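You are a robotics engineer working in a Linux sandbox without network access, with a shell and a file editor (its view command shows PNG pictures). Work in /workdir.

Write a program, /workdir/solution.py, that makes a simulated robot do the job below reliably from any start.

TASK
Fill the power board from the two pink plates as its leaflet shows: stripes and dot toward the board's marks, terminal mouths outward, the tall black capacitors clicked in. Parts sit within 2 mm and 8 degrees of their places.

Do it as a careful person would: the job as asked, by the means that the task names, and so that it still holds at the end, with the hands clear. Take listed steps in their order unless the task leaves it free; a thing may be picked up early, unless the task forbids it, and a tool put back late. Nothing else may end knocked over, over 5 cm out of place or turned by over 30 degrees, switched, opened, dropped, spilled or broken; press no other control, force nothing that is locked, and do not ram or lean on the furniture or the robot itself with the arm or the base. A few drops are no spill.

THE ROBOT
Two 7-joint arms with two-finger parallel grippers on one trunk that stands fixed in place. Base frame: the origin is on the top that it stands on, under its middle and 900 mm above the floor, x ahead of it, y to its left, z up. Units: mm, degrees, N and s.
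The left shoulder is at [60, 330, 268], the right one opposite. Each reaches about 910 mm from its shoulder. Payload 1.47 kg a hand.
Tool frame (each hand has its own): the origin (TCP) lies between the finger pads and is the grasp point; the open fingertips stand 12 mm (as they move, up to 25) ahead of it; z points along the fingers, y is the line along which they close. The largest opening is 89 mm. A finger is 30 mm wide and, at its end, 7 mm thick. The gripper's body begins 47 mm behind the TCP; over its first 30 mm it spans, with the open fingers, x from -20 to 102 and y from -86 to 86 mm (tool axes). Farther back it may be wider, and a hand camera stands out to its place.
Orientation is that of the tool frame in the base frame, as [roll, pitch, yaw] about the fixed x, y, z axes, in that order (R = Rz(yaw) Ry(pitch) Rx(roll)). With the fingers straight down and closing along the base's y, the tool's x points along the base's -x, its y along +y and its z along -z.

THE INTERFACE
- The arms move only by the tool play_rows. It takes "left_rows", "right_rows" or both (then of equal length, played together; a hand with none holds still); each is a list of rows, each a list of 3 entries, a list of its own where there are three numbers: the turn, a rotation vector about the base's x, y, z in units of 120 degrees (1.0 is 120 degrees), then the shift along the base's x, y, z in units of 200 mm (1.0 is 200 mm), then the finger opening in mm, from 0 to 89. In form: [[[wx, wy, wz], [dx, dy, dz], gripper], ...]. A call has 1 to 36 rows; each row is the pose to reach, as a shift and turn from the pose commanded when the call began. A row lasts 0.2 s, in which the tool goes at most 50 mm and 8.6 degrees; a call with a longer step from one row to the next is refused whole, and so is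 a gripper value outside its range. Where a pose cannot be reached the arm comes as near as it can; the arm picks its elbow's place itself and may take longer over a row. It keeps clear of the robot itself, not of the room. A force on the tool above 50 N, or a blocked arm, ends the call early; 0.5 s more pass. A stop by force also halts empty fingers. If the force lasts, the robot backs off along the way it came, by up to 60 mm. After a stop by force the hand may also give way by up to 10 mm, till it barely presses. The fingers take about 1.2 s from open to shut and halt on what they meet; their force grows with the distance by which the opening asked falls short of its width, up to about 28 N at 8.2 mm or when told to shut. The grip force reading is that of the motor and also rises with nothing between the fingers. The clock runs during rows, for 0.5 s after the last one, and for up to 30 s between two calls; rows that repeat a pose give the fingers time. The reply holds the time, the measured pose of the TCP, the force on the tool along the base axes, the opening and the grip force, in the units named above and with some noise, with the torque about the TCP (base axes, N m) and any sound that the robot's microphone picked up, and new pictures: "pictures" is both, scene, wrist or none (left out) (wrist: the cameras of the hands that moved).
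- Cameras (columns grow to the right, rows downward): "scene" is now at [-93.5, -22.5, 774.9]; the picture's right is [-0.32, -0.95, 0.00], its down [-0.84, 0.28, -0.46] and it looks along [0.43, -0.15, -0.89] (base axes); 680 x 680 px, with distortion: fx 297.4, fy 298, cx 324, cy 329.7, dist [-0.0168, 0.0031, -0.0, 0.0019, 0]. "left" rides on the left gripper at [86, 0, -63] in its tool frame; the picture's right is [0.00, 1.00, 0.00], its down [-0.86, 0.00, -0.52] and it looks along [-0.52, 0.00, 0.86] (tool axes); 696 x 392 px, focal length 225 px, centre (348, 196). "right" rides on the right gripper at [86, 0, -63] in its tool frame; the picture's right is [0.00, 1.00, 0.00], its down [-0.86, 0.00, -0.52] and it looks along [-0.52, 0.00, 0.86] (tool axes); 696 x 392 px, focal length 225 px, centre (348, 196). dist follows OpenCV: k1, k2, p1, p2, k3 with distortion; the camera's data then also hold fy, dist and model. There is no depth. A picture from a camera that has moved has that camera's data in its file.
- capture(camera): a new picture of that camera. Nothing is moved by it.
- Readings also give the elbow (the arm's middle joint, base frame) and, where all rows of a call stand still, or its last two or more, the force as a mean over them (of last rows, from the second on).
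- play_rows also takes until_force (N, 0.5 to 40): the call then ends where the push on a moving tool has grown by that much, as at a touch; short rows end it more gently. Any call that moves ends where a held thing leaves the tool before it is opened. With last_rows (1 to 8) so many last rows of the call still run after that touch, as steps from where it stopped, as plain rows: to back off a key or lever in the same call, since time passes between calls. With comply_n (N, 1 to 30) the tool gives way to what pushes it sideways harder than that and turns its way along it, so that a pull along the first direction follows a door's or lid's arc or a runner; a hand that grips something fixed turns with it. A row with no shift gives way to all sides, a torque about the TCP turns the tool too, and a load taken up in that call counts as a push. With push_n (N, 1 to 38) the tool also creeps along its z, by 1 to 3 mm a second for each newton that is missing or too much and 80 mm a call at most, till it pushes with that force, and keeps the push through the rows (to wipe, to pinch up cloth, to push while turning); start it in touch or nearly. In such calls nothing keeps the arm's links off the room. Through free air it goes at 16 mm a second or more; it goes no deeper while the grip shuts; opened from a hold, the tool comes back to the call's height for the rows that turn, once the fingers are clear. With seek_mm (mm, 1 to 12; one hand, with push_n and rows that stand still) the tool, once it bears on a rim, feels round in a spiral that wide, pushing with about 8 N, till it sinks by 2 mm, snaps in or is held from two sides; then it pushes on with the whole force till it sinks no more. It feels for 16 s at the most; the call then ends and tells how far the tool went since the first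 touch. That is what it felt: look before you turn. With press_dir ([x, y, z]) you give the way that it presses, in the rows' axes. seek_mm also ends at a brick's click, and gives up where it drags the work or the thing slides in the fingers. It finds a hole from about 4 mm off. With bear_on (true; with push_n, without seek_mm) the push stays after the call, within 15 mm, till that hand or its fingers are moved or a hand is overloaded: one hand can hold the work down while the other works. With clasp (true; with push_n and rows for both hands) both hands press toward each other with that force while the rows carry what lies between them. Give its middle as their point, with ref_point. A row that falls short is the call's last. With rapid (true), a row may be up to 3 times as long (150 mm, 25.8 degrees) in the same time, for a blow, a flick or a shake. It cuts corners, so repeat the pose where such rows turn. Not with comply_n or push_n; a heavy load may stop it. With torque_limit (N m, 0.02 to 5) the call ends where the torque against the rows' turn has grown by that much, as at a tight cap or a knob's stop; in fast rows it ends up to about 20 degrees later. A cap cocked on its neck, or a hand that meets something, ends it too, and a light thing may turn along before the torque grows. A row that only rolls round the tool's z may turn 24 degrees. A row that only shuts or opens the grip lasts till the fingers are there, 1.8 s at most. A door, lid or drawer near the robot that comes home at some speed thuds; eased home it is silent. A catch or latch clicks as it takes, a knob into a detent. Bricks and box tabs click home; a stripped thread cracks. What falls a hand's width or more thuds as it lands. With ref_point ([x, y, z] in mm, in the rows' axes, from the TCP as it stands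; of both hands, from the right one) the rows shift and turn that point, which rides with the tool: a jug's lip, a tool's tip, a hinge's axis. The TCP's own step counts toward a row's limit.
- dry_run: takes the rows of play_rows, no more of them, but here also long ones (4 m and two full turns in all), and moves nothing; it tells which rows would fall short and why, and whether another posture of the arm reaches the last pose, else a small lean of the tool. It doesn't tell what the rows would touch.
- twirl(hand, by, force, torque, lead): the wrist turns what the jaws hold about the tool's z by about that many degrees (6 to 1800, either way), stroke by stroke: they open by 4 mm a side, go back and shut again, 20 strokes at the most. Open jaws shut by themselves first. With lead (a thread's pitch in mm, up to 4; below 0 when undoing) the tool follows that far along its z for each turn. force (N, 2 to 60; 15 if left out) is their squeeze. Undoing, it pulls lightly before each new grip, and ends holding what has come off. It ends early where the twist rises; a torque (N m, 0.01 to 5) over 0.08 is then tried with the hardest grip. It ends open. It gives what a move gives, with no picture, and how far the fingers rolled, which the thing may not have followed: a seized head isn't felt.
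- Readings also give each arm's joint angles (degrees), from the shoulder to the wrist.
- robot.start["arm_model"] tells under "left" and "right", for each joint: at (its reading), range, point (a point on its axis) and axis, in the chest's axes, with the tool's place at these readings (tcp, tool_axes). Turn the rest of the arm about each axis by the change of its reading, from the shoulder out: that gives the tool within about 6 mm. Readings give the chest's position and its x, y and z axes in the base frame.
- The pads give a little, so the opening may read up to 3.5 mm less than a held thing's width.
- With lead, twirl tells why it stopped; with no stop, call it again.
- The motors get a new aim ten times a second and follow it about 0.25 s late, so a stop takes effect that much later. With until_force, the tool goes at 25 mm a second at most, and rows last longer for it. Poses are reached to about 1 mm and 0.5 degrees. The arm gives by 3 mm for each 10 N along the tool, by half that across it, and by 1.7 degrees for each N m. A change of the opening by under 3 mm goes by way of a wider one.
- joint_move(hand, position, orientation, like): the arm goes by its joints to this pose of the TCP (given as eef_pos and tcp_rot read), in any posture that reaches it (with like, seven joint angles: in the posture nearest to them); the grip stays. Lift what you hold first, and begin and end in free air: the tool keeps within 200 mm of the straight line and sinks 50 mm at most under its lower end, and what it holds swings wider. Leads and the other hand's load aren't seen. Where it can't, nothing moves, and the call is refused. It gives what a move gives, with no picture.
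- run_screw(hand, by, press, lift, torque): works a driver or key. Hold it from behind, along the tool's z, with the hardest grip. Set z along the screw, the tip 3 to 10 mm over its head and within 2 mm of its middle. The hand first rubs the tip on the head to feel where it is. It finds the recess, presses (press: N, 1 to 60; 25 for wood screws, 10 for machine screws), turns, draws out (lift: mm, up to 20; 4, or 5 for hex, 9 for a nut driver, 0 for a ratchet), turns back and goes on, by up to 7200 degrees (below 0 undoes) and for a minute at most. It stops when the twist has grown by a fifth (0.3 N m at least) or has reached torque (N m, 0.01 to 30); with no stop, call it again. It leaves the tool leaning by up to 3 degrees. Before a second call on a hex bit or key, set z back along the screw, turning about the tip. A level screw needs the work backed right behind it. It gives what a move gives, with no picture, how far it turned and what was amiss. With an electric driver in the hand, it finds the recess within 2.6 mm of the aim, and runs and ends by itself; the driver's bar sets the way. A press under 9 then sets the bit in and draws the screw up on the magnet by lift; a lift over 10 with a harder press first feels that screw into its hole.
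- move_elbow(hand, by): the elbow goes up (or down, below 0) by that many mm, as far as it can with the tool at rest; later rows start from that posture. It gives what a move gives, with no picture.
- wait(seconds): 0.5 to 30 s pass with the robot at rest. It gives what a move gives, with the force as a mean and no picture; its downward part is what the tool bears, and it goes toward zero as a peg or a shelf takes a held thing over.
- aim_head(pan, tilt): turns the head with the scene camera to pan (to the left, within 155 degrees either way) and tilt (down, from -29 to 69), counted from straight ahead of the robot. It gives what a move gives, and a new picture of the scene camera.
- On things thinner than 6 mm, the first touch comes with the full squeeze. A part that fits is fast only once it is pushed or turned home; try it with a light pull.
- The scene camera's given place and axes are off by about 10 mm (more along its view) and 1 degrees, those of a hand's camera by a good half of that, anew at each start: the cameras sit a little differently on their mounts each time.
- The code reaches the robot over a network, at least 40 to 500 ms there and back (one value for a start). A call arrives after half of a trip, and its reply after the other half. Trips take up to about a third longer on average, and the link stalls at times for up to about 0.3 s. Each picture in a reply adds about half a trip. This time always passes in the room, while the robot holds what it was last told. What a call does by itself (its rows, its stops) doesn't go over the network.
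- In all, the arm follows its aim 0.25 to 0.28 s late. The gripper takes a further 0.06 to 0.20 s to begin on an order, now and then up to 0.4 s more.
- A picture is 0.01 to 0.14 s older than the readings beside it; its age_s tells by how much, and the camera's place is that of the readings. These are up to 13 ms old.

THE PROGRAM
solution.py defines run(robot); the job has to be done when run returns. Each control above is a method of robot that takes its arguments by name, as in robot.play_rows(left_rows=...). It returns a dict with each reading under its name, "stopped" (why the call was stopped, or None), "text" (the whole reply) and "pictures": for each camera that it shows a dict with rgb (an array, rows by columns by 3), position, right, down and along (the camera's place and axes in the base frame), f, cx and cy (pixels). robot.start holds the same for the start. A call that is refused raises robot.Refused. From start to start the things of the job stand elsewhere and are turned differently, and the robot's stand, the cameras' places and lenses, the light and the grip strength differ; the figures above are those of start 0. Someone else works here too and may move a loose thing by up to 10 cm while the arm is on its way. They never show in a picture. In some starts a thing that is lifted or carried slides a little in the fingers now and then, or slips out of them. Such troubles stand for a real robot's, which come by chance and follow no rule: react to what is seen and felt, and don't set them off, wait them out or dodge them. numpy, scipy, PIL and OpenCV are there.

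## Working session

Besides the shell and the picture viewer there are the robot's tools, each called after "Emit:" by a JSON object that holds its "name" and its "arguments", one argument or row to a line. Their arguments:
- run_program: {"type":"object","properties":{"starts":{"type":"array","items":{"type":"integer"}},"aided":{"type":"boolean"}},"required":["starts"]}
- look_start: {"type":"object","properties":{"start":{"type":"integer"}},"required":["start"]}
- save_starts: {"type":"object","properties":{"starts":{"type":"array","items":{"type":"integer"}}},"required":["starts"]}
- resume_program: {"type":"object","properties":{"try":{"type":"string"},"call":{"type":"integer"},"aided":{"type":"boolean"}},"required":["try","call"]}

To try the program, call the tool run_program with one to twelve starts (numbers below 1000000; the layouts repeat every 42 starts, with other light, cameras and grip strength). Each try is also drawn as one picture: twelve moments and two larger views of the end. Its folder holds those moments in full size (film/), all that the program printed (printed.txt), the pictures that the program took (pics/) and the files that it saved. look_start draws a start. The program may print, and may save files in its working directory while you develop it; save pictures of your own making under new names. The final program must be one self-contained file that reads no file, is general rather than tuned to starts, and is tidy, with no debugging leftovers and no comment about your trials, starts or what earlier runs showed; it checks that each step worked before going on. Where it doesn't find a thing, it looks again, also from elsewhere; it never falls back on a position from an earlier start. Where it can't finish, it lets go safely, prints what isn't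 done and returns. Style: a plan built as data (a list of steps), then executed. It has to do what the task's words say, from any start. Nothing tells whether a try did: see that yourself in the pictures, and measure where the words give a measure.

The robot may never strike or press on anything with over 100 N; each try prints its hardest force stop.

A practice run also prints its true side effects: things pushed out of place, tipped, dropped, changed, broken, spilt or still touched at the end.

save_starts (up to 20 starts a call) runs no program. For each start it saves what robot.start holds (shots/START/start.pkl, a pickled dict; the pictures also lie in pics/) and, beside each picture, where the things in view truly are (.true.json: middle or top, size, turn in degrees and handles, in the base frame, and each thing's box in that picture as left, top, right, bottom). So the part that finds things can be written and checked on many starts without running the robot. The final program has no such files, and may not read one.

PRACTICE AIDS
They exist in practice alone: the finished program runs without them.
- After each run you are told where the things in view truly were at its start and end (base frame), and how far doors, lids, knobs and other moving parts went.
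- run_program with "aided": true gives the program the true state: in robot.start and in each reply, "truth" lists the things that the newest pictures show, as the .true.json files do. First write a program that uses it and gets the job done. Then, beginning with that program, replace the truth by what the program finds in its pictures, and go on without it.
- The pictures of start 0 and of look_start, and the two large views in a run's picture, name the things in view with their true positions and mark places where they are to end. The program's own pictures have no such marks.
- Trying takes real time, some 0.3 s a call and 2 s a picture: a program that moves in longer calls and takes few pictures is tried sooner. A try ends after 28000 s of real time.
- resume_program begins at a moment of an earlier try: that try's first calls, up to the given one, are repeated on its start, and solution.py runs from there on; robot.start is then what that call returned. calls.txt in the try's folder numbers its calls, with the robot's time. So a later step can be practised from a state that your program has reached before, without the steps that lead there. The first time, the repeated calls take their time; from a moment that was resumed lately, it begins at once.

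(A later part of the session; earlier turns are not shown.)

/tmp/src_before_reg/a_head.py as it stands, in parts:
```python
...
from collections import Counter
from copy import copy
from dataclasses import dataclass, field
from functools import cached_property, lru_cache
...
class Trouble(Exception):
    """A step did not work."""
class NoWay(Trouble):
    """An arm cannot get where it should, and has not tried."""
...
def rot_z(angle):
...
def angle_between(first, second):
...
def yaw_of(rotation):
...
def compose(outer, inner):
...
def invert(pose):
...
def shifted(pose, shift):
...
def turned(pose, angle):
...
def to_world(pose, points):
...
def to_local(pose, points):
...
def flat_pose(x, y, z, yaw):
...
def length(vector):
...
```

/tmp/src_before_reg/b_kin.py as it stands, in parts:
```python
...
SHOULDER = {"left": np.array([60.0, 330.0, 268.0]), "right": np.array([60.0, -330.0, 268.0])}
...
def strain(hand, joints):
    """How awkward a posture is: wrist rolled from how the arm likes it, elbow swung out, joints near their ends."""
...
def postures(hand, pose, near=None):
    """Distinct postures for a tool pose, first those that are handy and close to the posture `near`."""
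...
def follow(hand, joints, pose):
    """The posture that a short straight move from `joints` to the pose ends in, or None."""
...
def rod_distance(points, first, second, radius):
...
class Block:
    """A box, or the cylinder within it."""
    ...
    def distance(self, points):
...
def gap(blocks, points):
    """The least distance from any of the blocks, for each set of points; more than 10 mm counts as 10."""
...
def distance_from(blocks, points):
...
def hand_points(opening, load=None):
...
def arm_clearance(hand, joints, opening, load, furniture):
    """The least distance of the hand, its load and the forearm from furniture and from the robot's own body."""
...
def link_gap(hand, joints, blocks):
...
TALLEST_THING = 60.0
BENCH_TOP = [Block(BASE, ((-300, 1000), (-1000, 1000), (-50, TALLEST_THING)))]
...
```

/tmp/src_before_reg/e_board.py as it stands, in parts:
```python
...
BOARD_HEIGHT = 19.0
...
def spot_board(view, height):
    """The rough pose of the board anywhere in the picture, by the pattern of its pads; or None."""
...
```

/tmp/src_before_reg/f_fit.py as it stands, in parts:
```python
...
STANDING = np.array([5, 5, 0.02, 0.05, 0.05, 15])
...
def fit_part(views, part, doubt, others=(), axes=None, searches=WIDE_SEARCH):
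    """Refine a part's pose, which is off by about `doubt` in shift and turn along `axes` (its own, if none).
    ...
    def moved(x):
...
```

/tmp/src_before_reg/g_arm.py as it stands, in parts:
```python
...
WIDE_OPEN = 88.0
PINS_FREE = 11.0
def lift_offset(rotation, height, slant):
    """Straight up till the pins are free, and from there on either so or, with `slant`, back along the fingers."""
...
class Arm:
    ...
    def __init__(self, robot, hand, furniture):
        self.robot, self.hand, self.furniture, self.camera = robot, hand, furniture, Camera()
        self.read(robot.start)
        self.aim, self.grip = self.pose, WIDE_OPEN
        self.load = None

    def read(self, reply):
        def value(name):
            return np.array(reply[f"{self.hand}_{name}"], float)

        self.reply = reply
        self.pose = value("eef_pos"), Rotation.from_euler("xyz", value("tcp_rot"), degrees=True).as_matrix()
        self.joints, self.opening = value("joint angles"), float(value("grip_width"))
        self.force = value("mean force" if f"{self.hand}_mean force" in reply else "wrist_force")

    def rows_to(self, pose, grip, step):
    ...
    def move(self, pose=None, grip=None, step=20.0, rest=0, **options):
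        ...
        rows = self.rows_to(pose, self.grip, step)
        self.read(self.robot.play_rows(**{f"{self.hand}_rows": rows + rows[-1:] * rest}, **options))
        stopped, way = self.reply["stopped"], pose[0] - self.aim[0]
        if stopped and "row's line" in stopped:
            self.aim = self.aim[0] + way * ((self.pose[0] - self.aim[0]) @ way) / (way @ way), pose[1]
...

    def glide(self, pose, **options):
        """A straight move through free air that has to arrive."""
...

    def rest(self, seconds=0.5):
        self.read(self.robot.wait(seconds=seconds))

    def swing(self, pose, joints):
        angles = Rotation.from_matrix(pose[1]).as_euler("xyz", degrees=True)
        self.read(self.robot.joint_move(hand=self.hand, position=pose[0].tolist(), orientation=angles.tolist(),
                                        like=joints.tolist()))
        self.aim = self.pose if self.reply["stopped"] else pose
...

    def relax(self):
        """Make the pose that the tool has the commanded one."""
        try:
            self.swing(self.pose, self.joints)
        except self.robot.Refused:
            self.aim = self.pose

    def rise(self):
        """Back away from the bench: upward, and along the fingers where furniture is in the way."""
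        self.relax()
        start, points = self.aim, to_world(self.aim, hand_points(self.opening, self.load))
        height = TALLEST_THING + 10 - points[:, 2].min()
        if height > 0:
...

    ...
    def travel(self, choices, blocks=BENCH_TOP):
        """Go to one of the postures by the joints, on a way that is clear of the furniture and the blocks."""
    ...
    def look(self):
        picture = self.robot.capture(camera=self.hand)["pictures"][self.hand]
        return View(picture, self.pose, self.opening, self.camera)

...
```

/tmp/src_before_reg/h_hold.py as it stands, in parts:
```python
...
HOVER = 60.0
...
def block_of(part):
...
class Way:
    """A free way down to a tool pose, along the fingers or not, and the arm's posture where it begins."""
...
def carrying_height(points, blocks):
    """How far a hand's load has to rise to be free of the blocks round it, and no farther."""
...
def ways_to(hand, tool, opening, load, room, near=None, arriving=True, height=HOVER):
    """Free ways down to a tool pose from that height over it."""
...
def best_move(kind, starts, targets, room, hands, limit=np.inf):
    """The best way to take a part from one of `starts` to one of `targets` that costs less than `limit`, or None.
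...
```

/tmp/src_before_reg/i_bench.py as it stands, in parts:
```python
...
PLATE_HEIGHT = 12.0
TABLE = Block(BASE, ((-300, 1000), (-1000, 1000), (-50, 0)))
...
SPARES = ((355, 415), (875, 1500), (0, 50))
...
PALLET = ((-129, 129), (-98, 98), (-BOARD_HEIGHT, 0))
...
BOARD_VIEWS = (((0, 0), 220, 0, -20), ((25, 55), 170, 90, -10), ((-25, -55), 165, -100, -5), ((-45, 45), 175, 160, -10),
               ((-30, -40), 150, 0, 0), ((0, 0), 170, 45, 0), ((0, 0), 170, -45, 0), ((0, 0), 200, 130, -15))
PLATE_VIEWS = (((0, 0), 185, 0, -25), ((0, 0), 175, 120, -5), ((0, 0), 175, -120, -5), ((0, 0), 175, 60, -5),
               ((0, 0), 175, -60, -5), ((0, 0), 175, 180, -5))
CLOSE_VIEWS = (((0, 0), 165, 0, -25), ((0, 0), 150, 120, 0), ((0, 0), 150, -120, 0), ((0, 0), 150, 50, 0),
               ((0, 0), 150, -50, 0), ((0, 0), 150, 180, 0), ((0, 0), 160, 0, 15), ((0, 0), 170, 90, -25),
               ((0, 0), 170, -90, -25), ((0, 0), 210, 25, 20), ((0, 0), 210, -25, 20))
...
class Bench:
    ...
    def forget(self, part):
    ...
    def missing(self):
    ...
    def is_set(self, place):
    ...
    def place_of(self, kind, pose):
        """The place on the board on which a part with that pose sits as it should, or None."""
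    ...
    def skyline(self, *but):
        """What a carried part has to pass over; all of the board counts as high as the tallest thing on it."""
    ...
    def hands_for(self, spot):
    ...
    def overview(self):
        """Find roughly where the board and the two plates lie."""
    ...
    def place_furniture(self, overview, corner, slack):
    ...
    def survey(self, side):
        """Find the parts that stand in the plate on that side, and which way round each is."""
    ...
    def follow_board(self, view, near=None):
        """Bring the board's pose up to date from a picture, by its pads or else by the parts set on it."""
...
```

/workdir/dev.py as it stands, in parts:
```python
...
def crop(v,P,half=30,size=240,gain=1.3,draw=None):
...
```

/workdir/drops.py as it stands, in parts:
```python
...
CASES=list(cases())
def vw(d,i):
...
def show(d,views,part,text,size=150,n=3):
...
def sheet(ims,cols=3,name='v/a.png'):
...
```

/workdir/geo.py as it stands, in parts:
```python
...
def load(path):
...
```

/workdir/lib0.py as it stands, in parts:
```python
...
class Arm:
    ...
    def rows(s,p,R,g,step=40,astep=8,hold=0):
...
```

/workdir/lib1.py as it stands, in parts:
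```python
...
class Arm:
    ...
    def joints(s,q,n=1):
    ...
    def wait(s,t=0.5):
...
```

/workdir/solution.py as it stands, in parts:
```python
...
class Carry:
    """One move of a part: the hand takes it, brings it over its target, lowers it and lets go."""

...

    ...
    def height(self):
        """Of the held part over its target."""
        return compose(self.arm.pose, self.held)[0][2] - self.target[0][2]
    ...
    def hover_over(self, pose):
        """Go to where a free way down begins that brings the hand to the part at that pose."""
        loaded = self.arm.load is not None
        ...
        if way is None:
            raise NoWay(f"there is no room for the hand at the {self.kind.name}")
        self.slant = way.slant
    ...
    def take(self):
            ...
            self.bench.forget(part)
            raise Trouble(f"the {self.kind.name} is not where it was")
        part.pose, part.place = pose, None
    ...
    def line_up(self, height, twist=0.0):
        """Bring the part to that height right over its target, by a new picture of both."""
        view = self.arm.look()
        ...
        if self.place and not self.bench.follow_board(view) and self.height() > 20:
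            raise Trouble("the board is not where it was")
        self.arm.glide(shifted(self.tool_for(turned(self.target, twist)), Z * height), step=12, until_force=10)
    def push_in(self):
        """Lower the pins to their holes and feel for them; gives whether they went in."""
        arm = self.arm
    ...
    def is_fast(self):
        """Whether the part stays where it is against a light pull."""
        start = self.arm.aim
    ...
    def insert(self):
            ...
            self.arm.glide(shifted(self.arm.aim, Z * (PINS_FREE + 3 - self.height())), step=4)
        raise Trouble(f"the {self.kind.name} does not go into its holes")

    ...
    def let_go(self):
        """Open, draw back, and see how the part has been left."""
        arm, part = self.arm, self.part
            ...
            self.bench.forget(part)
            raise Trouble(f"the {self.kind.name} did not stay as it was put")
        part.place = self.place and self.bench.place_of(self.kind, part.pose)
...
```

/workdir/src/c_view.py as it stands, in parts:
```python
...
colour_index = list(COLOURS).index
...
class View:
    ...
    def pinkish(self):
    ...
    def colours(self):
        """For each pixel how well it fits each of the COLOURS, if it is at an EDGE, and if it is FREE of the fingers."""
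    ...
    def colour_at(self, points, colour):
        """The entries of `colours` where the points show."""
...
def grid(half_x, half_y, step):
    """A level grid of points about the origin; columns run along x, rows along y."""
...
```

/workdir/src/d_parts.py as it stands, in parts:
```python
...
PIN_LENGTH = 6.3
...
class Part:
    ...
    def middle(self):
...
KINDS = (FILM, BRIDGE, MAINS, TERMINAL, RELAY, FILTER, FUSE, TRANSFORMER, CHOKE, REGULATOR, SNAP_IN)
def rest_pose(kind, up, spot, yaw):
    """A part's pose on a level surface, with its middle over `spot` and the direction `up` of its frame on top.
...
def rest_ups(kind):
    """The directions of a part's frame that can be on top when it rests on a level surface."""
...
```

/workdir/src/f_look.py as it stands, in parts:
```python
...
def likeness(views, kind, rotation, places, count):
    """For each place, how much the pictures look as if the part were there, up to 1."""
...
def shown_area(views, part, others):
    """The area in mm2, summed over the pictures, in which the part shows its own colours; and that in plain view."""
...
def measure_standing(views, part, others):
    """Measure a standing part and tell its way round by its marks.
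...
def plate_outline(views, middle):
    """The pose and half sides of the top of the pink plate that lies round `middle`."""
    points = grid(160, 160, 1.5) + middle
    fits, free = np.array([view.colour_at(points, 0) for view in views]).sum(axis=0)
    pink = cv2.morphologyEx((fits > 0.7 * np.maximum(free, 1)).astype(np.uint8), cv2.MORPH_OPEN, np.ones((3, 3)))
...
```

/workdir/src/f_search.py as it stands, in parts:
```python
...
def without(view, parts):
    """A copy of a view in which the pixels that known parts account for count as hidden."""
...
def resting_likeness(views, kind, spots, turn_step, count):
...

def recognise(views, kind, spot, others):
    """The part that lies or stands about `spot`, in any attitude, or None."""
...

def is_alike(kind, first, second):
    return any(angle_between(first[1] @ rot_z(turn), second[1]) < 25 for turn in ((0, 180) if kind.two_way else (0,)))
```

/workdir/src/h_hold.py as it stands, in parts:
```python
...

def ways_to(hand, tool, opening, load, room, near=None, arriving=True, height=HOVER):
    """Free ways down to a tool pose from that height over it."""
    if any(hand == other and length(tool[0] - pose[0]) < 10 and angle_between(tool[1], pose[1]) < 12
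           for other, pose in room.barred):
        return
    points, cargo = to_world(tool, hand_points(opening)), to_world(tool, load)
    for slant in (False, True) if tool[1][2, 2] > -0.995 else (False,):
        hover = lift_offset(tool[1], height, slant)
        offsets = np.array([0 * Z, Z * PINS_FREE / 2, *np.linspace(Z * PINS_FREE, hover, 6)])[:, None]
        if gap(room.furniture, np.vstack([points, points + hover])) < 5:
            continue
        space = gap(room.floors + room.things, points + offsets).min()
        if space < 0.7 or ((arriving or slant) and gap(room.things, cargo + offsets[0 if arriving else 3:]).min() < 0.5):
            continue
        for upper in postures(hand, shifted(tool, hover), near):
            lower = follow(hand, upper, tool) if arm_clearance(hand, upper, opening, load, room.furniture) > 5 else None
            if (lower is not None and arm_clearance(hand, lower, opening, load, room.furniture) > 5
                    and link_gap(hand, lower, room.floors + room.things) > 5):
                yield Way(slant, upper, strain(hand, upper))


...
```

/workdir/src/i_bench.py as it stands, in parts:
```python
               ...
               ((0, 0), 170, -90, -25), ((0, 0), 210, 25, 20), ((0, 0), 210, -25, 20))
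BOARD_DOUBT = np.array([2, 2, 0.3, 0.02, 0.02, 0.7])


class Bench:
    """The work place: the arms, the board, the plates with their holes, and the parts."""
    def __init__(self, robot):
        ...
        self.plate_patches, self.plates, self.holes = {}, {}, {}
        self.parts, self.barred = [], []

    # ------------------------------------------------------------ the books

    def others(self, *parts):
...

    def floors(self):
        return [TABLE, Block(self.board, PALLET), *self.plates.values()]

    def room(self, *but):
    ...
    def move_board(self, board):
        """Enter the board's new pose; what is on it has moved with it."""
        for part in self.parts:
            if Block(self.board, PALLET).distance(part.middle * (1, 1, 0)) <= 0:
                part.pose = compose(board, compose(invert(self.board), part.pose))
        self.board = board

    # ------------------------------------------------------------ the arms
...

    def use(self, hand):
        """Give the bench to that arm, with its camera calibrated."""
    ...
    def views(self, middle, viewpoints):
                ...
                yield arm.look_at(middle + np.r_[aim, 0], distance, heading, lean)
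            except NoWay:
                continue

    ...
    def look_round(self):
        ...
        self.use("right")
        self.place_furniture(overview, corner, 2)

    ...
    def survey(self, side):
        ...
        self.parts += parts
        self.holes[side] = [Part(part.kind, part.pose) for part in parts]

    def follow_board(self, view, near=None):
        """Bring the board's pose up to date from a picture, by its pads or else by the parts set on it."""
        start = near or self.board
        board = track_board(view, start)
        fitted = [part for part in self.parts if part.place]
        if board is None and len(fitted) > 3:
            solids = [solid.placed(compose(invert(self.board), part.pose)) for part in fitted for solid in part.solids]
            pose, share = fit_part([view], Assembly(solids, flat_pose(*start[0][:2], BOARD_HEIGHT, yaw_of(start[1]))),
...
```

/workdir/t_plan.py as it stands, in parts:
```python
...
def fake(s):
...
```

```bash
cd /workdir && cp -r src /tmp/src_ctx5 && python - <<'E'
import re
def sub(f,a,b,n=1):
    s=open(f).read();assert s.count(a)>=1,(f,a);open(f,'w').write(s.replace(a,b) if n==0 else s.replace(a,b,n))
f='src/g_arm.py'
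sub(f,'''        self.read(robot.start)
        self.aim, self.grip = self.pose, WIDE_OPEN
        self.load = None

''','''        self.read(robot.start)
        self.aim, self.grip = self.pose, WIDE_OPEN
        self.load, self.sounds = None, []

    def call(self, control, **arguments):
        try:
            reply = getattr(self.robot, control)(**arguments)
        except self.robot.Refused as refusal:
            raise NoWay(f"the {self.hand} arm refused ({refusal})") from refusal
        self.sounds += (reply.get("heard") or "").replace(",", " ").split()
        return reply

''')
sub(f,'''self.read(self.robot.play_rows(**{f"{self.hand}_rows": rows + rows[-1:] * rest}, **options))''','''self.read(self.call("play_rows", **{f"{self.hand}_rows": rows + rows[-1:] * rest}, **options))''')
sub(f,'''        if stopped and "row's line" in stopped:''','''        if stopped and "row's line" in stopped and length(way) > 0.01:''')
sub(f,'''    def rest(self, seconds=0.5):
        self.read(self.robot.wait(seconds=seconds))

''','')
sub(f,'''        self.read(self.robot.joint_move(hand=self.hand, position=pose[0].tolist(), orientation=angles.tolist(),
                                        like=joints.tolist()))''','''        self.read(self.call("joint_move", hand=self.hand, position=pose[0].tolist(), orientation=angles.tolist(),
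                            like=joints.tolist()))''')
sub(f,'''            self.swing(self.pose, self.joints)
        except self.robot.Refused:''','''            self.swing(self.pose, self.joints)
        except NoWay:''')
sub(f,'''            except self.robot.Refused:
                continue''','''            except NoWay:
                continue''')
sub(f,'''picture = self.robot.capture(camera=self.hand)["pictures"][self.hand]''','''picture = self.call("capture", camera=self.hand)["pictures"][self.hand]''')
sub(f,'''        self.force = value("mean force" if f"{self.hand}_mean force" in reply else "wrist_force")''','''        self.force = value("wrist_force")''')

f='src/f_look.py'
sub(f,'''    fits, free = np.array([view.colour_at(points, 0) for view in views]).sum(axis=0)''','''    fits, free = sum((np.array(view.colour_at(points, 0)) for view in views), np.zeros((2, *points.shape[:2])))''')

f='src/f_search.py'
s=open(f).read()
i=s.index('def recognise(')
s=s[:i]+'''def is_alike(kind, first, second):
    return any(angle_between(first[1] @ rot_z(turn), second[1]) < 25 for turn in ((0, 180) if kind.two_way else (0,)))


def recognise(views, kind, spot, others):
    """The part that best explains what lies or stands about `spot`, in any attitude, and how well: 1 or more is good."""
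    views = [without(view, others) for view in views]
    spots = (spot + grid(15, 15, 3)[..., None, :] + np.array([-5, 2, 10, 18])[:, None] * Z).reshape(-1, 3)
    rests, scores = resting_likeness(views, kind, spots, 20, 60)
    if scores.max() < 0.3:
        return None, 0.0
    rough, turns = [], same_outline(kind)
    for index in np.argsort(-scores.max(axis=1)):
        pose = shifted(rests[index], spots[scores[index].argmax()])
        if len(rough) < 6 and all(length(pose[0] - other[0]) > 45 or angle_between(pose[1], other[1]) > 35 for other in rough):
            rough.append(pose)
    fits = [judge(views, kind, polish(views, kind, pose)[0], others) for pose in rough]
    for _ in range(2):
        best = max(fits, key=lambda fit: fit[0])[1]
        fits += [judge(views, kind, about_middle(kind, best, best[1] @ turn), others) for turn in turns]
    evidence, pose, share = max(fits, key=lambda fit: fit[0])
    rival = max([fit[0] for fit in fits if not is_alike(kind, fit[1], pose)], default=0)
    quality = min(likeness(views, kind, pose[1], pose[0][None], 320)[0] / 0.5, share / 0.58, evidence / len(views) / 110)
    return Part(kind, pose, sure=evidence - rival > 100), quality
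'''
open(f,'w').write(s)

f='src/i_bench.py'
sub(f,'''BOARD_DOUBT = np''','''SEARCH_VIEWS = (((290, -130), 340, 0, -28), ((280, -300), 330, 0, -28), ((290, 50), 340, 0, -28),
                ((260, -130), 330, -90, -28))
BOARD_DOUBT = np''')
sub(f,'''        self.parts, self.barred = [], []
''','''        self.parts, self.barred = [], []
        self.first_views, self.first_poses = {}, []
        self.in_doubt, self.checked, self.searches = False, False, Counter()
''')
sub(f,'''    def floors(self):
        return [TABLE, Block(self.board, PALLET), *self.plates.values()]
''','''    def free_holes(self, kind):
        """The poses in which a part of that kind stands in holes of the plates that are empty."""
        return [hole.pose for hole in chain(*self.holes.values())
                if hole.kind is kind and all(length(part.pose[0] - hole.pose[0]) > 12 for part in self.parts)]

    def is_stray(self, part):
        """Whether it is neither set nor in the holes of a plate."""
        return not part.place and not (part.upright and any(length(part.pose[0] - hole.pose[0]) < 3
                                                            for hole in chain(*self.holes.values())))

    def floors(self):
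        return [TABLE, Block(self.board, PALLET), *self.plates.values()]

    def on_floor(self, points):
        """The points under or over these that lie on the table, the board or a plate."""
        spots = points * (1.0, 1.0, 0.0)
        for floor in self.floors()[1:]:
            spots[floor.distance(spots + Z * 5) < 0, 2] = floor.pose[0][2]
        return spots

    def open_spots(self, step):
        """Spots all over the bench, but for the furniture and the spare parts."""
        spots = self.on_floor(grid(250, 460, step).reshape(-1, 3) + (275, -130, 0))
        on_table = to_local(self.table, spots)[:, :2].min(axis=1) > 0
        return spots[on_table & (distance_from(self.furniture + [Block(self.table, SPARES)], spots + Z * 5) > 3)]
''')
sub(f,'''        for part in self.parts:
            if Block(self.board, PALLET).distance(part.middle * (1, 1, 0)) <= 0:
                part.pose = compose(board, compose(invert(self.board), part.pose))
        self.board = board
''','''        if self.board:
            move_along(self.parts, Block(self.board, PALLET), board)
        self.board = board

    def move_plate(self, side, pose):
        move_along(self.parts + self.holes[side], self.plates[side], pose)
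        self.plates[side].pose = pose
''')
sub(f,'''        """Enter the board's new pose; what is on it has moved with it."""
''','')
sub(f,'''class Bench:''','''def move_along(parts, floor, pose):
    """Enter that the parts on a floor have moved with it, as it has got that pose."""
    for part in parts:
        if floor.distance(part.middle * (1, 1, 0) + Z * 5) < 0:
            part.pose = compose(pose, compose(invert(floor.pose), part.pose))


def like(pose, earlier):
    """A rectangle's pose, turned by half a turn if that brings it nearer to the earlier one."""
    return turned(pose, 180 * (angle_between(pose[1], earlier[1]) > 90))


class Bench:''')
sub(f,'''        self.holes[side] = [Part(part.kind, part.pose) for part in parts]
''','''        self.holes[side] = [Part(part.kind, part.pose) for part in parts]
        self.in_doubt = bool(self.missing())

    def remember(self):
        """Keep pictures of the whole bench, to tell later what has come to lie on it."""
        self.use("left")
        self.first_views = {viewpoint: view for viewpoint in SEARCH_VIEWS for view in self.views(Z * PLATE_HEIGHT, [viewpoint])}
        self.first_poses = [floor.pose for floor in self.floors()]
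''')
sub(f,'''self.place_furniture(overview, corner, 2)''','''self.place_furniture(overview, corner, 1.5)''')
E
cat > src/i_stock.py <<'E'
# ---------------------------------------------------------------- taking stock

NUDGED = np.array([2, 2, 0.3, 0.5, 0.5, 6])


def find_board(bench, views):
    """Bring the board's pose up to date, however far it has been moved."""
    patch = like(bench.board_patch, bench.board)
    guesses = chain(((view, bench.board) for view in views), ((view, spot_board(view, BOARD_HEIGHT)) for view in views),
                    ((views[0], shifted(patch, shift)) for shift in sorted(grid(8, 8, 4).reshape(-1, 3), key=length)))
    if not views or not any(guess and bench.follow_board(view, guess) for view, guess in guesses):
        raise Trouble("the board was not found again")
    bench.follow_board(views[0])


def is_there(views, part, others):
    """Whether the pictures show the part about where it is thought to be; if so, its pose is brought up to date."""
    pose, share = fit_part(views, part, NUDGED, others, np.eye(3))
    matching, plain = shown_area(views, Part(part.kind, pose), others)
    there = share > 0.5 and matching > 0.45 * plain and length(pose[0] - part.pose[0]) < 4
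    if there:
        part.pose = pose
    return there


def check_parts(bench, views, floor):
    """Strike off the parts on a floor that the pictures do not bear out, and give them."""
    parts = [part for part in bench.parts if floor.distance(part.middle * (1, 1, 0) + Z * 5) < 0]
    lost = [part for part in parts if not is_there(views, part, bench.others(part))
            or part.place and part.place != bench.place_of(part.kind, part.pose)]
    bench.parts = bench.others(*lost)
    return lost


def check_board(bench):
    views = list(islice(bench.views(bench.board_patch[0], BOARD_VIEWS), 5))
    find_board(bench, views)
    return check_parts(bench, views, Block(bench.board, PALLET))


def check_plate(bench, side):
    plate, patch = bench.plates[side], bench.plate_patches[side]
    empty = all(plate.distance(part.middle) > 30 for part in bench.parts)
    if empty and length(patch[0] - plate.pose[0]) < 12:
        return []
    bench.use(side)
    views = list(islice(bench.views(patch[0], PLATE_VIEWS), 3))
    pose = like(plate_outline(views, patch[0])[0], plate.pose)
    if length(pose[0] - plate.pose[0]) > 3 or angle_between(pose[1], plate.pose[1]) > 2:
        bench.move_plate(side, pose)
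    return check_parts(bench, views, plate)


def enter(bench, views, part):
    """Enter a part that has been recognised, and whether it sits in holes."""
    level = bench.on_floor(part.pose[0][None])[0, 2]
    if part.pose[1][2, 2] > 0.995:
        in_holes = level > 0 and abs(part.pose[0][2] - level) < 2
        part.pose = flat_pose(*part.pose[0][:2], level if in_holes else part.pose[0][2], yaw_of(part.pose[1]))
        measure_standing(views, part, bench.parts)
        part.sure, part.place = True, bench.place_of(part.kind, part.pose)
    bench.parts.append(part)


def examine(bench, kind, spot):
    """Look for a part about a spot from close by, and from more sides if that is not clear; gives whether it is there."""
    turn = bench.searches[kind] * 3 % len(CLOSE_VIEWS)
    for hand in bench.hands_for(spot):
        bench.use(hand)
        viewing = bench.views(spot + Z * 10, CLOSE_VIEWS[turn:] + CLOSE_VIEWS[:turn])
        views = list(islice(viewing, 3))
        if len(views) > 1:
            break
    part, quality = recognise(views, kind, spot, bench.parts) if views else (None, 0)
    if quality > 0.3 and (quality < 1.15 or not part.sure):
        views += islice(viewing, 3)
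        part, quality = recognise(views, kind, bench.on_floor(part.middle[None])[0], bench.parts)
    found = quality > max(0.6, 1 - 0.15 * bench.searches[kind])
    if found:
        enter(bench, views, part)
    return found


def search(bench, leads):
    """Search for the missing parts: where the bench looks other than at first, and where `leads` were last known."""
    bench.use("left")
    views = [(view, first) for viewpoint, first in bench.first_views.items()
             for view in bench.views(Z * PLATE_HEIGHT, [viewpoint])]
    moves = list(zip(bench.floors(), bench.first_poses))[1:]
    for kind in bench.missing():
        spots, tried = bench.open_spots(4), []
        guesses = [guess for view, first in views
                   for guess in islice(likely_spots(what_is_new(view, first, moves, bench.parts), kind, spots), 3)]
        guesses += [(0.4, bench.on_floor(part.middle[None])[0]) for part in leads if part.kind is kind]
        guesses += [(score / 3, spot) for view, _ in views
                    for score, spot in islice(likely_spots(without(view, bench.parts), kind, spots), 2)]
        for _, spot in sorted(guesses, key=lambda guess: -guess[0]):
            if len(tried) < 4 + bench.searches[kind] and all(length(spot - other) > 16 for other in tried):
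                tried.append(spot)
                if examine(bench, kind, spot):
                    break
        else:
            bench.searches[kind] += 1


def take_stock(bench):
    """See anew where the board, the plates and the parts are, and search for those that are not where they were."""
    bench.overview()
    leads = [part for part in bench.parts if bench.is_stray(part)]
    bench.parts = bench.others(*leads)
    leads += check_board(bench)
    for side in sorted(bench.plates, key=lambda side: side != bench.working.hand):
        leads += check_plate(bench, side)
    if bench.missing():
        search(bench, leads)
    bench.in_doubt, bench.checked = False, True


E
cat > src/j_carry.py <<'E'
# ---------------------------------------------------------------- carrying a part

# How far a part may be from where it is thought to sit in the fingers: across them, along their closing, and upward.
GRIPPED = np.array([2, 1, 0.05, 0.1, 0.1, 5])
CARRIED = np.array([0.5, 0.5, 0.05, 0.3, 0.6, 1.5])
SLID = np.array([0.15, 0.3, 4, 0.3, 1.2, 1.5])


class Carry:
    """One move of a part: the hand takes it, brings it over its target, lowers it and lets go."""

    def __init__(self, bench, part, move):
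        self.bench, self.part, self.kind, self.hold = bench, part, part.kind, move.hold
        self.aim_at(move.target)
        self.arm = bench.use(move.hand)
        self.held, self.slant, self.share = invert(move.hold.tool), False, 0.0

    def run(self):
        self.bench.checked = False
        try:
            self.take()
            self.deliver()
        except Trouble:
            self.give_up()
            raise

    def aim_at(self, pose):
        self.place = self.bench.place_of(self.kind, pose)
        self.goal = compose(invert(self.bench.board), pose) if self.place else pose

    @property
    def target(self):
        return compose(self.bench.board, self.goal) if self.place else self.goal

    def tool_for(self, pose):
        return compose(pose, invert(self.held))

    def height(self):
        """Of the held part over its target."""
        return compose(self.arm.pose, self.held)[0][2] - self.target[0][2]

    def is_holding(self):
        return self.arm.load is not None and abs(self.arm.opening - self.hold.width) < 3

    def low_height(self, pose):
        return carrying_height(to_world(pose, self.kind.hull), self.bench.skyline(self.part))

    @contextmanager
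    def trying(self, pose):
        """If what is done within fails, this hand is not to come to a part at that pose in the same way again."""
        try:
            yield
        except Trouble:
            if self.arm.load is None or self.is_holding():
                self.bench.barred.append((self.arm.hand, compose(pose, self.hold.tool)))
            raise

    def hover_over(self, pose):
        """Go to where a free way down begins that brings the hand to the part at that pose."""
        loaded = self.arm.load is not None
        ways = ways_to(self.arm.hand, self.tool_for(pose), self.hold.opening, to_world(self.held, self.kind.hull),
                       self.bench.room(self.part), self.arm.joints, loaded, self.low_height(pose) if loaded else HOVER,
                       strict=False)
        with self.trying(pose):
            way = next(ways, None)
            if way is None:
                raise NoWay(f"there is no room for the hand at the {self.kind.name}")
            self.slant = way.slant
            self.arm.travel(chain([way.joints], (other.joints for other in ways if other.slant == way.slant)),
                            self.bench.skyline(self.part) if loaded else BENCH_TOP)

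    def lift(self, height):
        start = self.arm.aim
        self.arm.glide(shifted(start, Z * PINS_FREE), step=4)
        self.arm.glide(shifted(start, lift_offset(start[1], height, self.slant)), step=15)

    def measure_held(self, view, doubt=CARRIED):
        """See how the part sits in the fingers; it is taken to have slid only if it does not fit as it was."""
        if not self.is_holding():
            raise Trouble(f"the {self.kind.name} is not between the fingers")
        closing = view.tool[1][:, 1]
        across = np.cross(closing, Z) / length(np.cross(closing, Z))
        part, axes = Part(self.kind, compose(view.tool, self.held)), np.c_[across, closing, np.cross(across, closing)]
        pose, share = fit_part([view], part, doubt, self.bench.others(self.part), axes)
        if doubt is CARRIED and (length(pose[0] - part.pose[0]) > 1.5 or share < self.share - 0.12):
            slid = fit_part([view], part, SLID, self.bench.others(self.part), axes)
            pose, share = slid if slid[1] > share - 0.03 else (pose, share)
        if share < self.share - 0.4:
            raise Trouble(f"the {self.kind.name} has turned in the fingers")
        if share > 0.45:
            self.held, self.share = compose(invert(view.tool), pose), share
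            self.arm.load = to_world(self.held, self.kind.hull)

    def find_from_above(self, view):
        """Whether the part shows where it is thought to be; if its edges are clear, they give its pose."""
        others = self.bench.others(self.part)
        pose, share = fit_part([view], self.part, STANDING, others, np.eye(3))
        if share > 0.6 and length(pose[0] - self.part.pose[0]) < 4:
            self.part.pose = pose
        matching, plain = shown_area([view], self.part, others)
        return self.part.pose is pose or matching > 0.6 * plain

    def take(self):
        arm, part = self.arm, self.part
        arm.move(grip=self.hold.opening)
        self.hover_over(part.pose)
        if not self.find_from_above(arm.look()):
            raise Trouble(f"the {self.kind.name} is not where it was")
        tool = self.tool_for(part.pose)
        with self.trying(part.pose):
            arm.glide(shifted(tool, Z * PINS_FREE), step=12, until_force=10)
            arm.glide(tool, step=4, until_force=10)
            arm.move(grip=0, rest=2)
            if abs(arm.opening - self.hold.width) > 3:
                arm.move(grip=self.hold.opening, rest=1)
                raise Trouble(f"the fingers did not get hold of the {self.kind.name}")
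        part.place, self.held = None, compose(invert(arm.pose), part.pose)
        arm.load = to_world(self.held, self.kind.hull)
        self.measure_held(arm.look(), GRIPPED)
        self.lift(self.low_height(part.pose))
        self.measure_held(arm.look())

    def line_up(self, height, twist=0.0):
        """Bring the part to that height right over its target, by a new picture of both."""
        view = self.arm.look()
        self.measure_held(view)
        if self.place and not self.bench.follow_board(view) and self.height() > 20:
            raise Trouble("the board is not where it was")
        self.arm.glide(shifted(self.tool_for(turned(self.target, twist)), Z * height), step=12, until_force=10)

    def press(self):
        self.arm.move(shifted(self.arm.aim, -Z * (self.height() + 4)), step=1.5, until_force=6)

    def push_in(self):
        """Lower the pins to their holes and feel for them; gives whether they went in."""
        arm = self.arm
        arm.sounds.clear()
        self.press()
        if self.is_holding() and 1.5 < self.height() < PIN_LENGTH - 1:
            self.press()
        if self.is_holding() and self.height() > 3.2:
            arm.move(rest=3, push_n=12, seek_mm=4, press_dir=[0, 0, -1])
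            arm.relax()
        if self.is_holding() and self.height() < 4.5 and self.awaits_click():
            arm.move(rest=8, push_n=25, press_dir=[0, 0, -1])
            arm.relax()
        return self.is_holding() and self.height() < 3.2 and (not self.awaits_click() or self.is_fast())

    def awaits_click(self):
        catches = [sound for sound in self.arm.sounds if sound in ("snap", "pop")]
        return self.kind.clicks and self.place is not None and catches[-1:] != ["snap"]

    def is_fast(self):
        """Whether the part stays where it is against a light pull."""
        start = self.arm.aim
        stopped = self.arm.move(shifted(start, Z * 4), step=0.7, until_force=2.5)
        fast = bool(stopped) and self.arm.force[2] < -1.5
        self.arm.move(start, step=2, until_force=6)
        return fast

    def insert(self):
        for twist in (0, 0, 7, -7, 14, -14) if self.kind.round else (0, 0, 2, -2):
            self.line_up(PIN_LENGTH + 2.2, twist)
            if self.push_in():
                return
            self.arm.glide(shifted(self.arm.aim, Z * (PINS_FREE + 3 - self.height())), step=4)
        raise Trouble(f"the {self.kind.name} does not go into its holes")

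    def deliver(self):
        self.hover_over(self.target)
        self.line_up(PINS_FREE)
        with self.trying(self.target):
            if self.target[1][2, 2] > 0.9 and self.target[0][2] > PLATE_HEIGHT - 2:
                self.insert()
            else:
                self.put_down(PINS_FREE + 6)
        self.let_go()

    def put_down(self, depth):
        self.arm.move(shifted(self.arm.aim, -Z * depth), step=max(1.5, depth / 30), until_force=4)

    def let_go(self):
        """Open, draw back, and see how the part has been left."""
        arm, bench, part = self.arm, self.bench, self.part
        drag = (compose(arm.pose, self.held)[0] - self.target[0]) * (1, 1, 0)
        arm.move(grip=self.hold.opening, rest=1)
        arm.load = None
        bench.forget(part)
        self.lift(HOVER)
        if self.place:
            view = arm.look()
            if not bench.follow_board(view):
                bench.follow_board(view, shifted(bench.board, drag))
            part.pose = self.target
            if not self.find_from_above(view):
                raise Trouble(f"the {self.kind.name} did not stay as it was put")
            part.place = bench.place_of(self.kind, part.pose)
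            bench.parts.append(part)
        elif not examine(bench, self.kind, bench.on_floor(to_world(self.target, [self.kind.middle]))[0]):
            raise Trouble(f"the {self.kind.name} did not stay as it was put")

    def give_up(self):
        """Leave nothing in the hand: bring the part back, or else set it down where it is."""
        arm = self.arm
        if self.is_holding():
            with suppress(Trouble):
                arm.rise(self.low_height(self.part.pose) + 20)
                self.aim_at(self.part.pose)
                self.deliver()
        if arm.load is not None:
            self.bench.forget(self.part)
            if arm.opening > 4:
                arm.relax()
                self.put_down(to_world(arm.pose, hand_points(arm.opening))[:, 2].min() - 1)
                arm.move(grip=min(arm.opening + 10, WIDE_OPEN), rest=2)
            arm.load = None


E
cat > src/k_plan.py <<'E'
# ---------------------------------------------------------------- choosing the next move

MOST_MOVES = 7
STAGE_YAWS = (0, 180, 90, 270, 45, 225, 135, 315)


def clear_spots(bench, part):
    """A few spots on the table with much room round them, where a part can be put down and taken anew."""
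    room = bench.room(part)
    spots = grid(120, 300, 20).reshape(-1, 3) + (250, -60, 0)
    bases = [rod_distance(spots, top * (1, 1, 0), top, 110) for top in SHOULDER.values()]
    space = np.min([distance_from(room.furniture + room.floors[1:] + room.things, spots + Z * 5), *bases], axis=0)
    chosen = []
    for index in np.argsort(-space):
        if len(chosen) < 3 and space[index] > 35 and all(length(spots[index] - spot) > 110 for spot in chosen):
            chosen.append(spots[index])
    return sorted(chosen, key=lambda spot: length(spot - part.pose[0]))


def stages(bench, part, ups):
    """Lists of poses on clear spots in which a part rests with one of these directions on top."""
    return [[rest_pose(part.kind, up, spot, yaw) for yaw in STAGE_YAWS] for spot in clear_spots(bench, part) for up in ups]


def standing_stages(bench, part):
    """Lists of poses in which a part stands upright: in empty holes of the plates, or on its pins if it has enough."""
    kind = part.kind
    turns = [turn for turn in (0, 180, 90, 270) if all(np.linalg.norm(kind.tips - tip, axis=1).min() < 0.1
                                                       for tip in kind.tips @ rot_z(turn).T)]
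    holes = [[turned(hole, turn) for turn in turns] for hole in bench.free_holes(kind)]
    return holes + stages(bench, part, [Z] * (len(kind.pins) > 2))


def lying_stages(bench, part):
    """Lists of poses in which a part lies on its side, first with the side on top that is there now."""
    up = part.pose[1][2]
    sides = [side for side in rest_ups(part.kind) if side[2] == 0]
    if part.kind.round and abs(up[2]) < 0.7:
        sides[0] = up * (1, 1, 0) / length(up[:2])
    return stages(bench, part, sorted(sides, key=lambda side: -side @ up))


def move_toward(bench, part, seats):
    """The first move of a short way that brings a part to one of the seats, or else to where it lies freer; or None."""
    room = bench.room(part)

    def move(starts, targets):
        return best_move(part.kind, starts, targets, room, bench.hands_for(starts[0][0]))

    def by_way_of(stops, goals):
        for stop in stops:
            for pose in stop if move([part.pose], stop) else ():
                first = any(move([pose], goal) for goal in goals) and move([part.pose], [pose])
                if first:
                    return first
        return None

    def ways():
        if part.sure or part.upright:
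            yield move([part.pose], seats)
        standing, lying = standing_stages(bench, part), lying_stages(bench, part)
        yield by_way_of(standing, [seats])
        yield move([part.pose], seats)
        yield by_way_of(lying, [seats] + standing[:3])
        if all(length((part.middle - spot)[:2]) > 40 for spot in clear_spots(bench, part)):
            yield from (move([part.pose], stop) for stop in lying + stages(bench, part, [-Z]))

    return next(filter(None, ways()), None)


def move_aside(bench, part):
    """A move that takes a part out of the way, or None."""
    room, hands = bench.room(part), bench.hands_for(part.pose[0])
    stops = standing_stages(bench, part) + lying_stages(bench, part) + stages(bench, part, [-Z])
    return next(filter(None, (best_move(part.kind, [part.pose], stop, room, hands) for stop in stops)), None)


def hindrance(bench, part, pose):
    """A part nearby that leaves the hand no room at a part with that pose, or None."""
    near = sorted(bench.others(part), key=lambda other: block_of(other).distance(to_world(pose, part.kind.hull)).min())
    for count in range(min(len(near), 5) + 1):
        if best_move(part.kind, [pose], [pose], bench.room(part, *near[:count]), bench.hands_for(pose[0])):
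            return near[count - 1] if count else None
    return None


def next_move(bench, kind, place):
    """A part and its move that bring the filling of a place nearer; parts that have fallen come first."""
    parts = sorted((part for part in bench.parts if part.kind is kind and not part.place),
                   key=lambda part: not bench.is_stray(part))
    if not parts:
        raise Trouble(f"no {kind.name} was found")
    seats = bench.seats(kind, place)
    for part in parts:
        for pose in (seats[0], part.pose):
            blocker = hindrance(bench, part, pose)
            move = blocker and move_aside(bench, blocker)
            if move:
                return blocker, move
        move = move_toward(bench, part, seats)
        if move:
            return part, move
    bench.barred.clear()
    raise Trouble(f"no way was found to bring the {kind.name} to its place")


def set_part(bench, kind, place):
    for _ in range(MOST_MOVES):
        Carry(bench, *next_move(bench, kind, place)).run()
        if bench.is_set(place):
            return
    raise Trouble(f"the {kind.name} did not get to its place")


# ---------------------------------------------------------------- the plan

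@dataclass(eq=False)
class Step:
    """An action on the bench. Without a check it is done once it has gone well, and later steps depend on it."""
    name: str
    action: callable
    check: callable = None
    tries: int = 3


def setting(kind, place):
    return Step(f"set the {kind.name} at {place}", lambda bench: set_part(bench, kind, place),
                lambda bench: bench.is_set(place), tries=6)


PLAN = [
    Step("bring the arms to their starting places", Bench.clear_start),
    Step("find the board, the plates and the furniture", Bench.look_round),
    Step("find the parts in the right plate", lambda bench: bench.survey("right")),
    Step("find the parts in the left plate", lambda bench: bench.survey("left")),
    Step("keep pictures of the bench", Bench.remember),
    Step("take stock after a trouble", take_stock, lambda bench: not bench.in_doubt, tries=8),
    *(setting(kind, place) for kind in KINDS for place in kind.places),
    Step("check the filled board", take_stock, lambda bench: bench.checked),
    Step("take the hands away", Bench.park, lambda bench: bench.working is None),
]


def run(robot):
    """Always do the first step of the plan that is not done, so that what comes undone is made good in order."""
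    bench, done, failures = Bench(robot), set(), Counter()

    def undone():
        return [step for step in PLAN if not (step.check(bench) if step.check else step in done)]

    while step := next((step for step in undone() if failures[step] < step.tries or not step.check), None):
        if failures[step] == step.tries:
            break
        try:
            step.action(bench)
            done.add(step)
        except Trouble as trouble:
            print(f"Trouble in '{step.name}': {trouble}")
            failures[step] += 1
            bench.back_off()
    print("\n".join(f"Not done: {step.name}" for step in undone()) or "The board is filled.")
E
python - <<'E'
def sub(f,a,b,n=1):
    s=open(f).read();assert s.count(a)>=1,(f,a);open(f,'w').write(s.replace(a,b) if n==0 else s.replace(a,b,n))
sub('/workdir/src/a_head.py','from copy import copy\n','from contextlib import contextmanager, suppress\nfrom copy import copy\n')
f='/workdir/src/i_bench.py'
sub(f,'''    def use(self, hand):''','''    def back_off(self):
        """After a trouble: take the working hand up, and trust nothing till it has been seen again."""
        self.in_doubt = True
        if self.working:
            with suppress(Trouble):
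                self.working.rise()

    def use(self, hand):''')
f='/workdir/src/g_arm.py'
sub(f,'''    def rise(self):
        """Back away from the bench: upward, and along the fingers where furniture is in the way."""''','''    def rise(self, level=TALLEST_THING + 10):
        """Back away till hand and load are over that level: upward, and along the fingers if furniture is in the way."""''')
sub(f,'''height = TALLEST_THING + 10 - points[:, 2].min()''','''height = level - points[:, 2].min()''')
f='/workdir/src/h_hold.py'
sub(f,'''def ways_to(hand, tool, opening, load, room, near=None, arriving=True, height=HOVER):
    """Free ways down to a tool pose from that height over it."""
    if any(hand == other and length(tool[0] - pose[0]) < 10 and angle_between(tool[1], pose[1]) < 12
           for other, pose in room.barred):
        return
''','''def ways_to(hand, tool, opening, load, room, near=None, arriving=True, height=HOVER, strict=True):
    """Free ways down to a tool pose from that height over it; a move that is under way is not held to the full margins."""
    if strict and any(hand == other and length(tool[0] - pose[0]) < 10 and angle_between(tool[1], pose[1]) < 12
                      for other, pose in room.barred):
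        return
    near_things, near_furniture = (0.7, 5) if strict else (-1.5, 2)
''')
sub(f,'''points + hover])) < 5:''','''points + hover])) < near_furniture:''')
sub(f,'''        space = gap(room.floors + room.things, points + offsets).min()
        if space < 0.7 or ((arriving or slant) and gap(room.things, cargo + offsets[0 if arriving else 3:]).min() < 0.5):
            continue
        for upper in postures(hand, shifted(tool, hover), near):
            lower = follow(hand, upper, tool) if arm_clearance(hand, upper, opening, load, room.furniture) > 5 else None
            if (lower is not None and arm_clearance(hand, lower, opening, load, room.furniture) > 5
                    and link_gap(hand, lower, room.floors + room.things) > 5):
                yield Way(slant, upper, strain(hand, upper))
''','''        space = gap(room.floors + room.things, points + offsets).min()
        if arriving or slant:
            space = min(space, gap(room.things, cargo + offsets[0 if arriving else 3:]).min())
        for upper in postures(hand, shifted(tool, hover), near) if space > near_things else ():
            lower = follow(hand, upper, tool) if is_clear(upper) else None
            if lower is not None and is_clear(lower) and link_gap(hand, lower, room.floors + room.things) > near_furniture:
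                yield Way(slant, upper, strain(hand, upper))
''')
sub(f,'''    points, cargo = to_world(tool, hand_points(opening)), to_world(tool, load)
''','''    points, cargo = to_world(tool, hand_points(opening)), to_world(tool, load)

    def is_clear(joints):
        return arm_clearance(hand, joints, opening, load, room.furniture) > near_furniture

''')
E
```

```text
(no output)
```

```bash
cd /workdir && export OMP_NUM_THREADS=1 OPENBLAS_NUM_THREADS=1 && python - <<'E'
def sub(f,a,b,n=1):
    s=open(f).read();assert s.count(a)>=1,(f,a);open(f,'w').write(s.replace(a,b) if n==0 else s.replace(a,b,n))
sub('src/k_plan.py','''    for part in parts:
        for pose in (seats[0], part.pose):
            blocker = hindrance(bench, part, pose)
            move = blocker and move_aside(bench, blocker)
            if move:
                return blocker, move
        move = move_toward(bench, part, seats)
        if move:
            return part, move
''','''
    def choices():
        blocker = hindrance(bench, parts[0], seats[0])
        yield blocker, blocker and move_aside(bench, blocker)
        yield from ((part, move_toward(bench, part, seats)) for part in parts)
        for part in parts:
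            blocker = hindrance(bench, part, part.pose)
            yield blocker, blocker and move_aside(bench, blocker)

    for part, move in choices():
        if move:
            return part, move
''')
E
cat > t_rec.py <<'E'
from drops import *
import sys
from multiprocessing import Pool
def one(n):
    d=CASES[n];t=time.time();b=d['bench'];allv=[vw(d,i) for i in d['close']];views=allv[:3]
    spot=b.on_floor(np.r_[d['c'][:2]+np.random.default_rng(n).uniform(-6,6,2),0][None])[0]
    others=[p for p in b.parts if length(p.middle-d['c'])>(8 if p.sure else 22)]
    p,q=recognise(views,d['K'],spot,others);q0=q
    if q>0.3 and (q<1.15 or not p.sure) and len(allv)>3:
        views=allv;p,q=recognise(views,d['K'],b.on_floor(p.middle[None])[0],others)
    if p is None: return '%d NONE BAD'%n,None,None,0
    T=d['truth'];tilt=np.degrees(np.arccos(p.pose[1][2,2]))
    c=to_world(p.pose,p.kind.middle-Z*PIN_LENGTH/2)
    line='%d %s v%d q %.2f->%.2f sure %d off %.1f tilt %.0f/%d yaw %.0f/%d %.0fs'%(n,d['kind'][:9],len(views),q0,q,p.sure,length(c-d['c']),tilt,T['tilt'],yaw_of(p.pose[1]),T['yaw'],time.time()-t)
    bad=length(c-d['c'])>3 or abs(tilt-T['tilt'])>10
    return line+' BAD'*int(bad),show(d,views,p,'%d %.2f'%(n,q)),p.pose,q,p.sure
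if __name__=='__main__':
    N=[int(a) for a in sys.argv[1:]] or [n for n,d in enumerate(CASES) if len(d['close'])>1 and n not in (12,37,51,62,70,71)]
    R=Pool(2).map(one,N,1)
    if len(N)>40: pickle.dump(dict(zip(N,R)),open('rec.pkl','wb'))
    for r in R:
        if 'BAD' in r[0] or r[3]<1.15 or not r[4] or len(R)<20: print(r[0])
    sheet([r[1] for r in R if r[1] is not None and ('BAD' in r[0] or len(R)<20)][:18])
E
timeout 570 python t_rec.py
```

```text
4 regulator v5 q 0.97->0.94 sure 1 off 0.7 tilt 90/90 yaw 57/72 32s
7 mains ter v2 q 1.56->1.56 sure 0 off 0.9 tilt 90/90 yaw -32/-33 3s
9 output te v5 q 1.51->1.54 sure 0 off 0.2 tilt 90/90 yaw -0/0 12s
17 bridge re v5 q 1.42->1.49 sure 0 off 1.2 tilt 179/180 yaw 47/-43 8s
26 bridge re v5 q 1.43->1.46 sure 0 off 0.4 tilt 89/90 yaw -153/43 8s
28 output te v5 q 1.55->1.50 sure 0 off 0.8 tilt 91/90 yaw 110/153 13s
29 output re v5 q 1.28->1.30 sure 0 off 0.3 tilt 90/90 yaw -106/-106 7s
35 ring chok v3 q 1.06->1.06 sure 1 off 1.7 tilt 93/98 yaw 65/-114 4s
38 mains ter v5 q 1.52->1.55 sure 0 off 0.5 tilt 179/180 yaw 85/85 13s
56 output te v5 q 1.58->1.53 sure 0 off 0.6 tilt 89/90 yaw 112/75 12s
60 ring chok v2 q 1.32->1.32 sure 1 off 7.8 tilt 91/98 yaw -3/-2 3s BAD
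64 mains ter v5 q 1.57->1.57 sure 0 off 0.8 tilt 90/90 yaw 36/-145 11s
65 output te v5 q 1.53->1.39 sure 0 off 0.9 tilt 90/90 yaw -152/163 12s
66 NONE BAD
```

```bash
cd /workdir && export OMP_NUM_THREADS=1 OPENBLAS_NUM_THREADS=1 && python - <<'E'
from drops import *
d=CASES[66];b=d['bench'];print(d['c'],[(p.kind.name[:8],p.middle.round(),p.sure) for p in b.parts if length(p.middle-d['c'])<70])
V=[vw(d,i) for i in d['close']]
cv2.imwrite('v/a.png',np.hstack([crop(v,d['c'],45,200) for v in V]))
v=V[0];print(v.camera.pink, v.colours[colour_index('orange')].sum(), v.pinkish.sum())
E
```

```text
[ 315. -464.   18.] [('filter c', array([ 352., -476.,   24.]), True), ('filter c', array([ 351., -428.,   24.]), True)]
[128.  83.  92.] 1528.6313 42463
```

View /workdir/v/a.png

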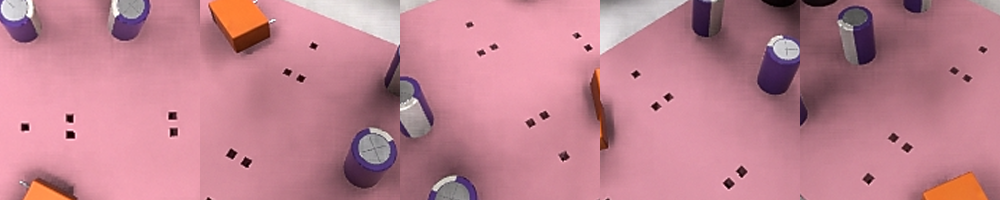

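```bash
cd /workdir && export OMP_NUM_THREADS=1 OPENBLAS_NUM_THREADS=1 && cat > t_chain.py <<'E'
from drops import *
from t_plan import fake
import sys
from multiprocessing import Pool
REC=pickle.load(open('rec.pkl','rb'))
def scene(n):
    d=CASES[n];s=int(d['run'].split('start')[1]);b=fake(s);K=d['K'];b.board=d['bench'].board
    b.plates=d['bench'].plates
    part=Part(K,REC[n][2],REC[n][4]);hull=to_world(part.pose,K.hull)
    for kind in KINDS:
        for place in kind.places:
            p=next(p for p in b.parts if p.kind is kind and not p.place)
            if kind is K and (place==K.places[-1]):
                b.forget(p);b.parts=[q for q in b.parts if block_of(q).distance(hull).min()>-0.5];b.parts.append(part);return b,part,place
            p.pose,p.place=b.seats(kind,place)[0],place
def att(p):
    z=p[1][2,2];return 'up' if z>.9 else 'down' if z<-.9 else 'side' if abs(z)<.2 else 'slant'
def one(n):
    b,part,place=scene(n);K=part.kind;out=['%d %s %s %s'%(n,K.name[:9],att(part.pose),part.middle.round().astype(int))];t=time.time()
    for _ in range(MOST_MOVES):
        try: p,m=next_move(b,K,place)
        except Trouble as e: out.append('FAIL');break
        lean=[np.degrees(np.arcsin(-compose(x,m.hold.tool)[1][2,0])) for x in (m.start,m.target)]
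        p.pose,p.place,p.sure=m.target,b.place_of(p.kind,m.target),True
        out.append('%s%s %s(%d,%d c%.0f)'%('' if p is part else '['+p.kind.name[:5]+']',m.hand[0],'SEAT' if p.place else 'hole' if m.target[0][2]>11 and att(m.target)=='up' else att(m.target),*lean,m.cost))
        if b.is_set(place): break
    else: out.append('LOOP')
    return ' '.join(out)+' %.0fs'%(time.time()-t)
if __name__=='__main__':
    N=[int(a) for a in sys.argv[1:]] or [n for n in REC if REC[n][2] is not None]
    for r in Pool(2).imap(one,N): print(r,flush=True)
E
timeout 570 python t_chain.py
```

```text
0 film capa side [ 271 -185   25] l side(-1,0 c5) l SEAT(-65,25 c16) 11s
1 bridge re up [ 320 -115   30] l SEAT(0,0 c2) 1s
2 output re down [ 263 -211   30] r down(-5,-5 c7) l side(25,-65 c11) r SEAT(25,-65 c14) 73s
4 regulator side [ 384 -201   37] l side(0,0 c6) l SEAT(-65,25 c11) 18s
5 film capa side [374 -16   6] l side(0,0 c5) l SEAT(-65,25 c16) 58s
6 film capa side [423 215   6] FAIL 54s
7 mains ter side [292 -27   7] l SEAT(24,-65 c19) 4s
9 output te side [ 248 -258   25] r side(0,0 c5) FAIL 231s
10 output re side [ 337 -185   25] r SEAT(-60,29 c18) 3s
11 output re slant [ 352 -365   29] r side(-26,10 c12) l SEAT(-65,25 c10) 89s
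13 filter ca side [ 227 -486   19] r side(0,0 c9) r SEAT(-65,25 c15) 97s
14 transform up [429 114  28] l SEAT(31,29 c8) 17s
15 ring chok side [304 -38   8] l side(-55,-65 c18) l SEAT(-65,25 c18) 40s
17 bridge re down [351 -56   6] l down(-1,0 c11) FAIL 66s
19 output re side [ 243 -463   18] r side(-1,0 c6) l SEAT(-55,35 c15) 24s
20 filter ca side [ 394 -368    9] r SEAT(31,-59 c12) 11s
21 filter ca side [ 254 -378   10] r side(-1,0 c11) r SEAT(-55,35 c25) 134s
```

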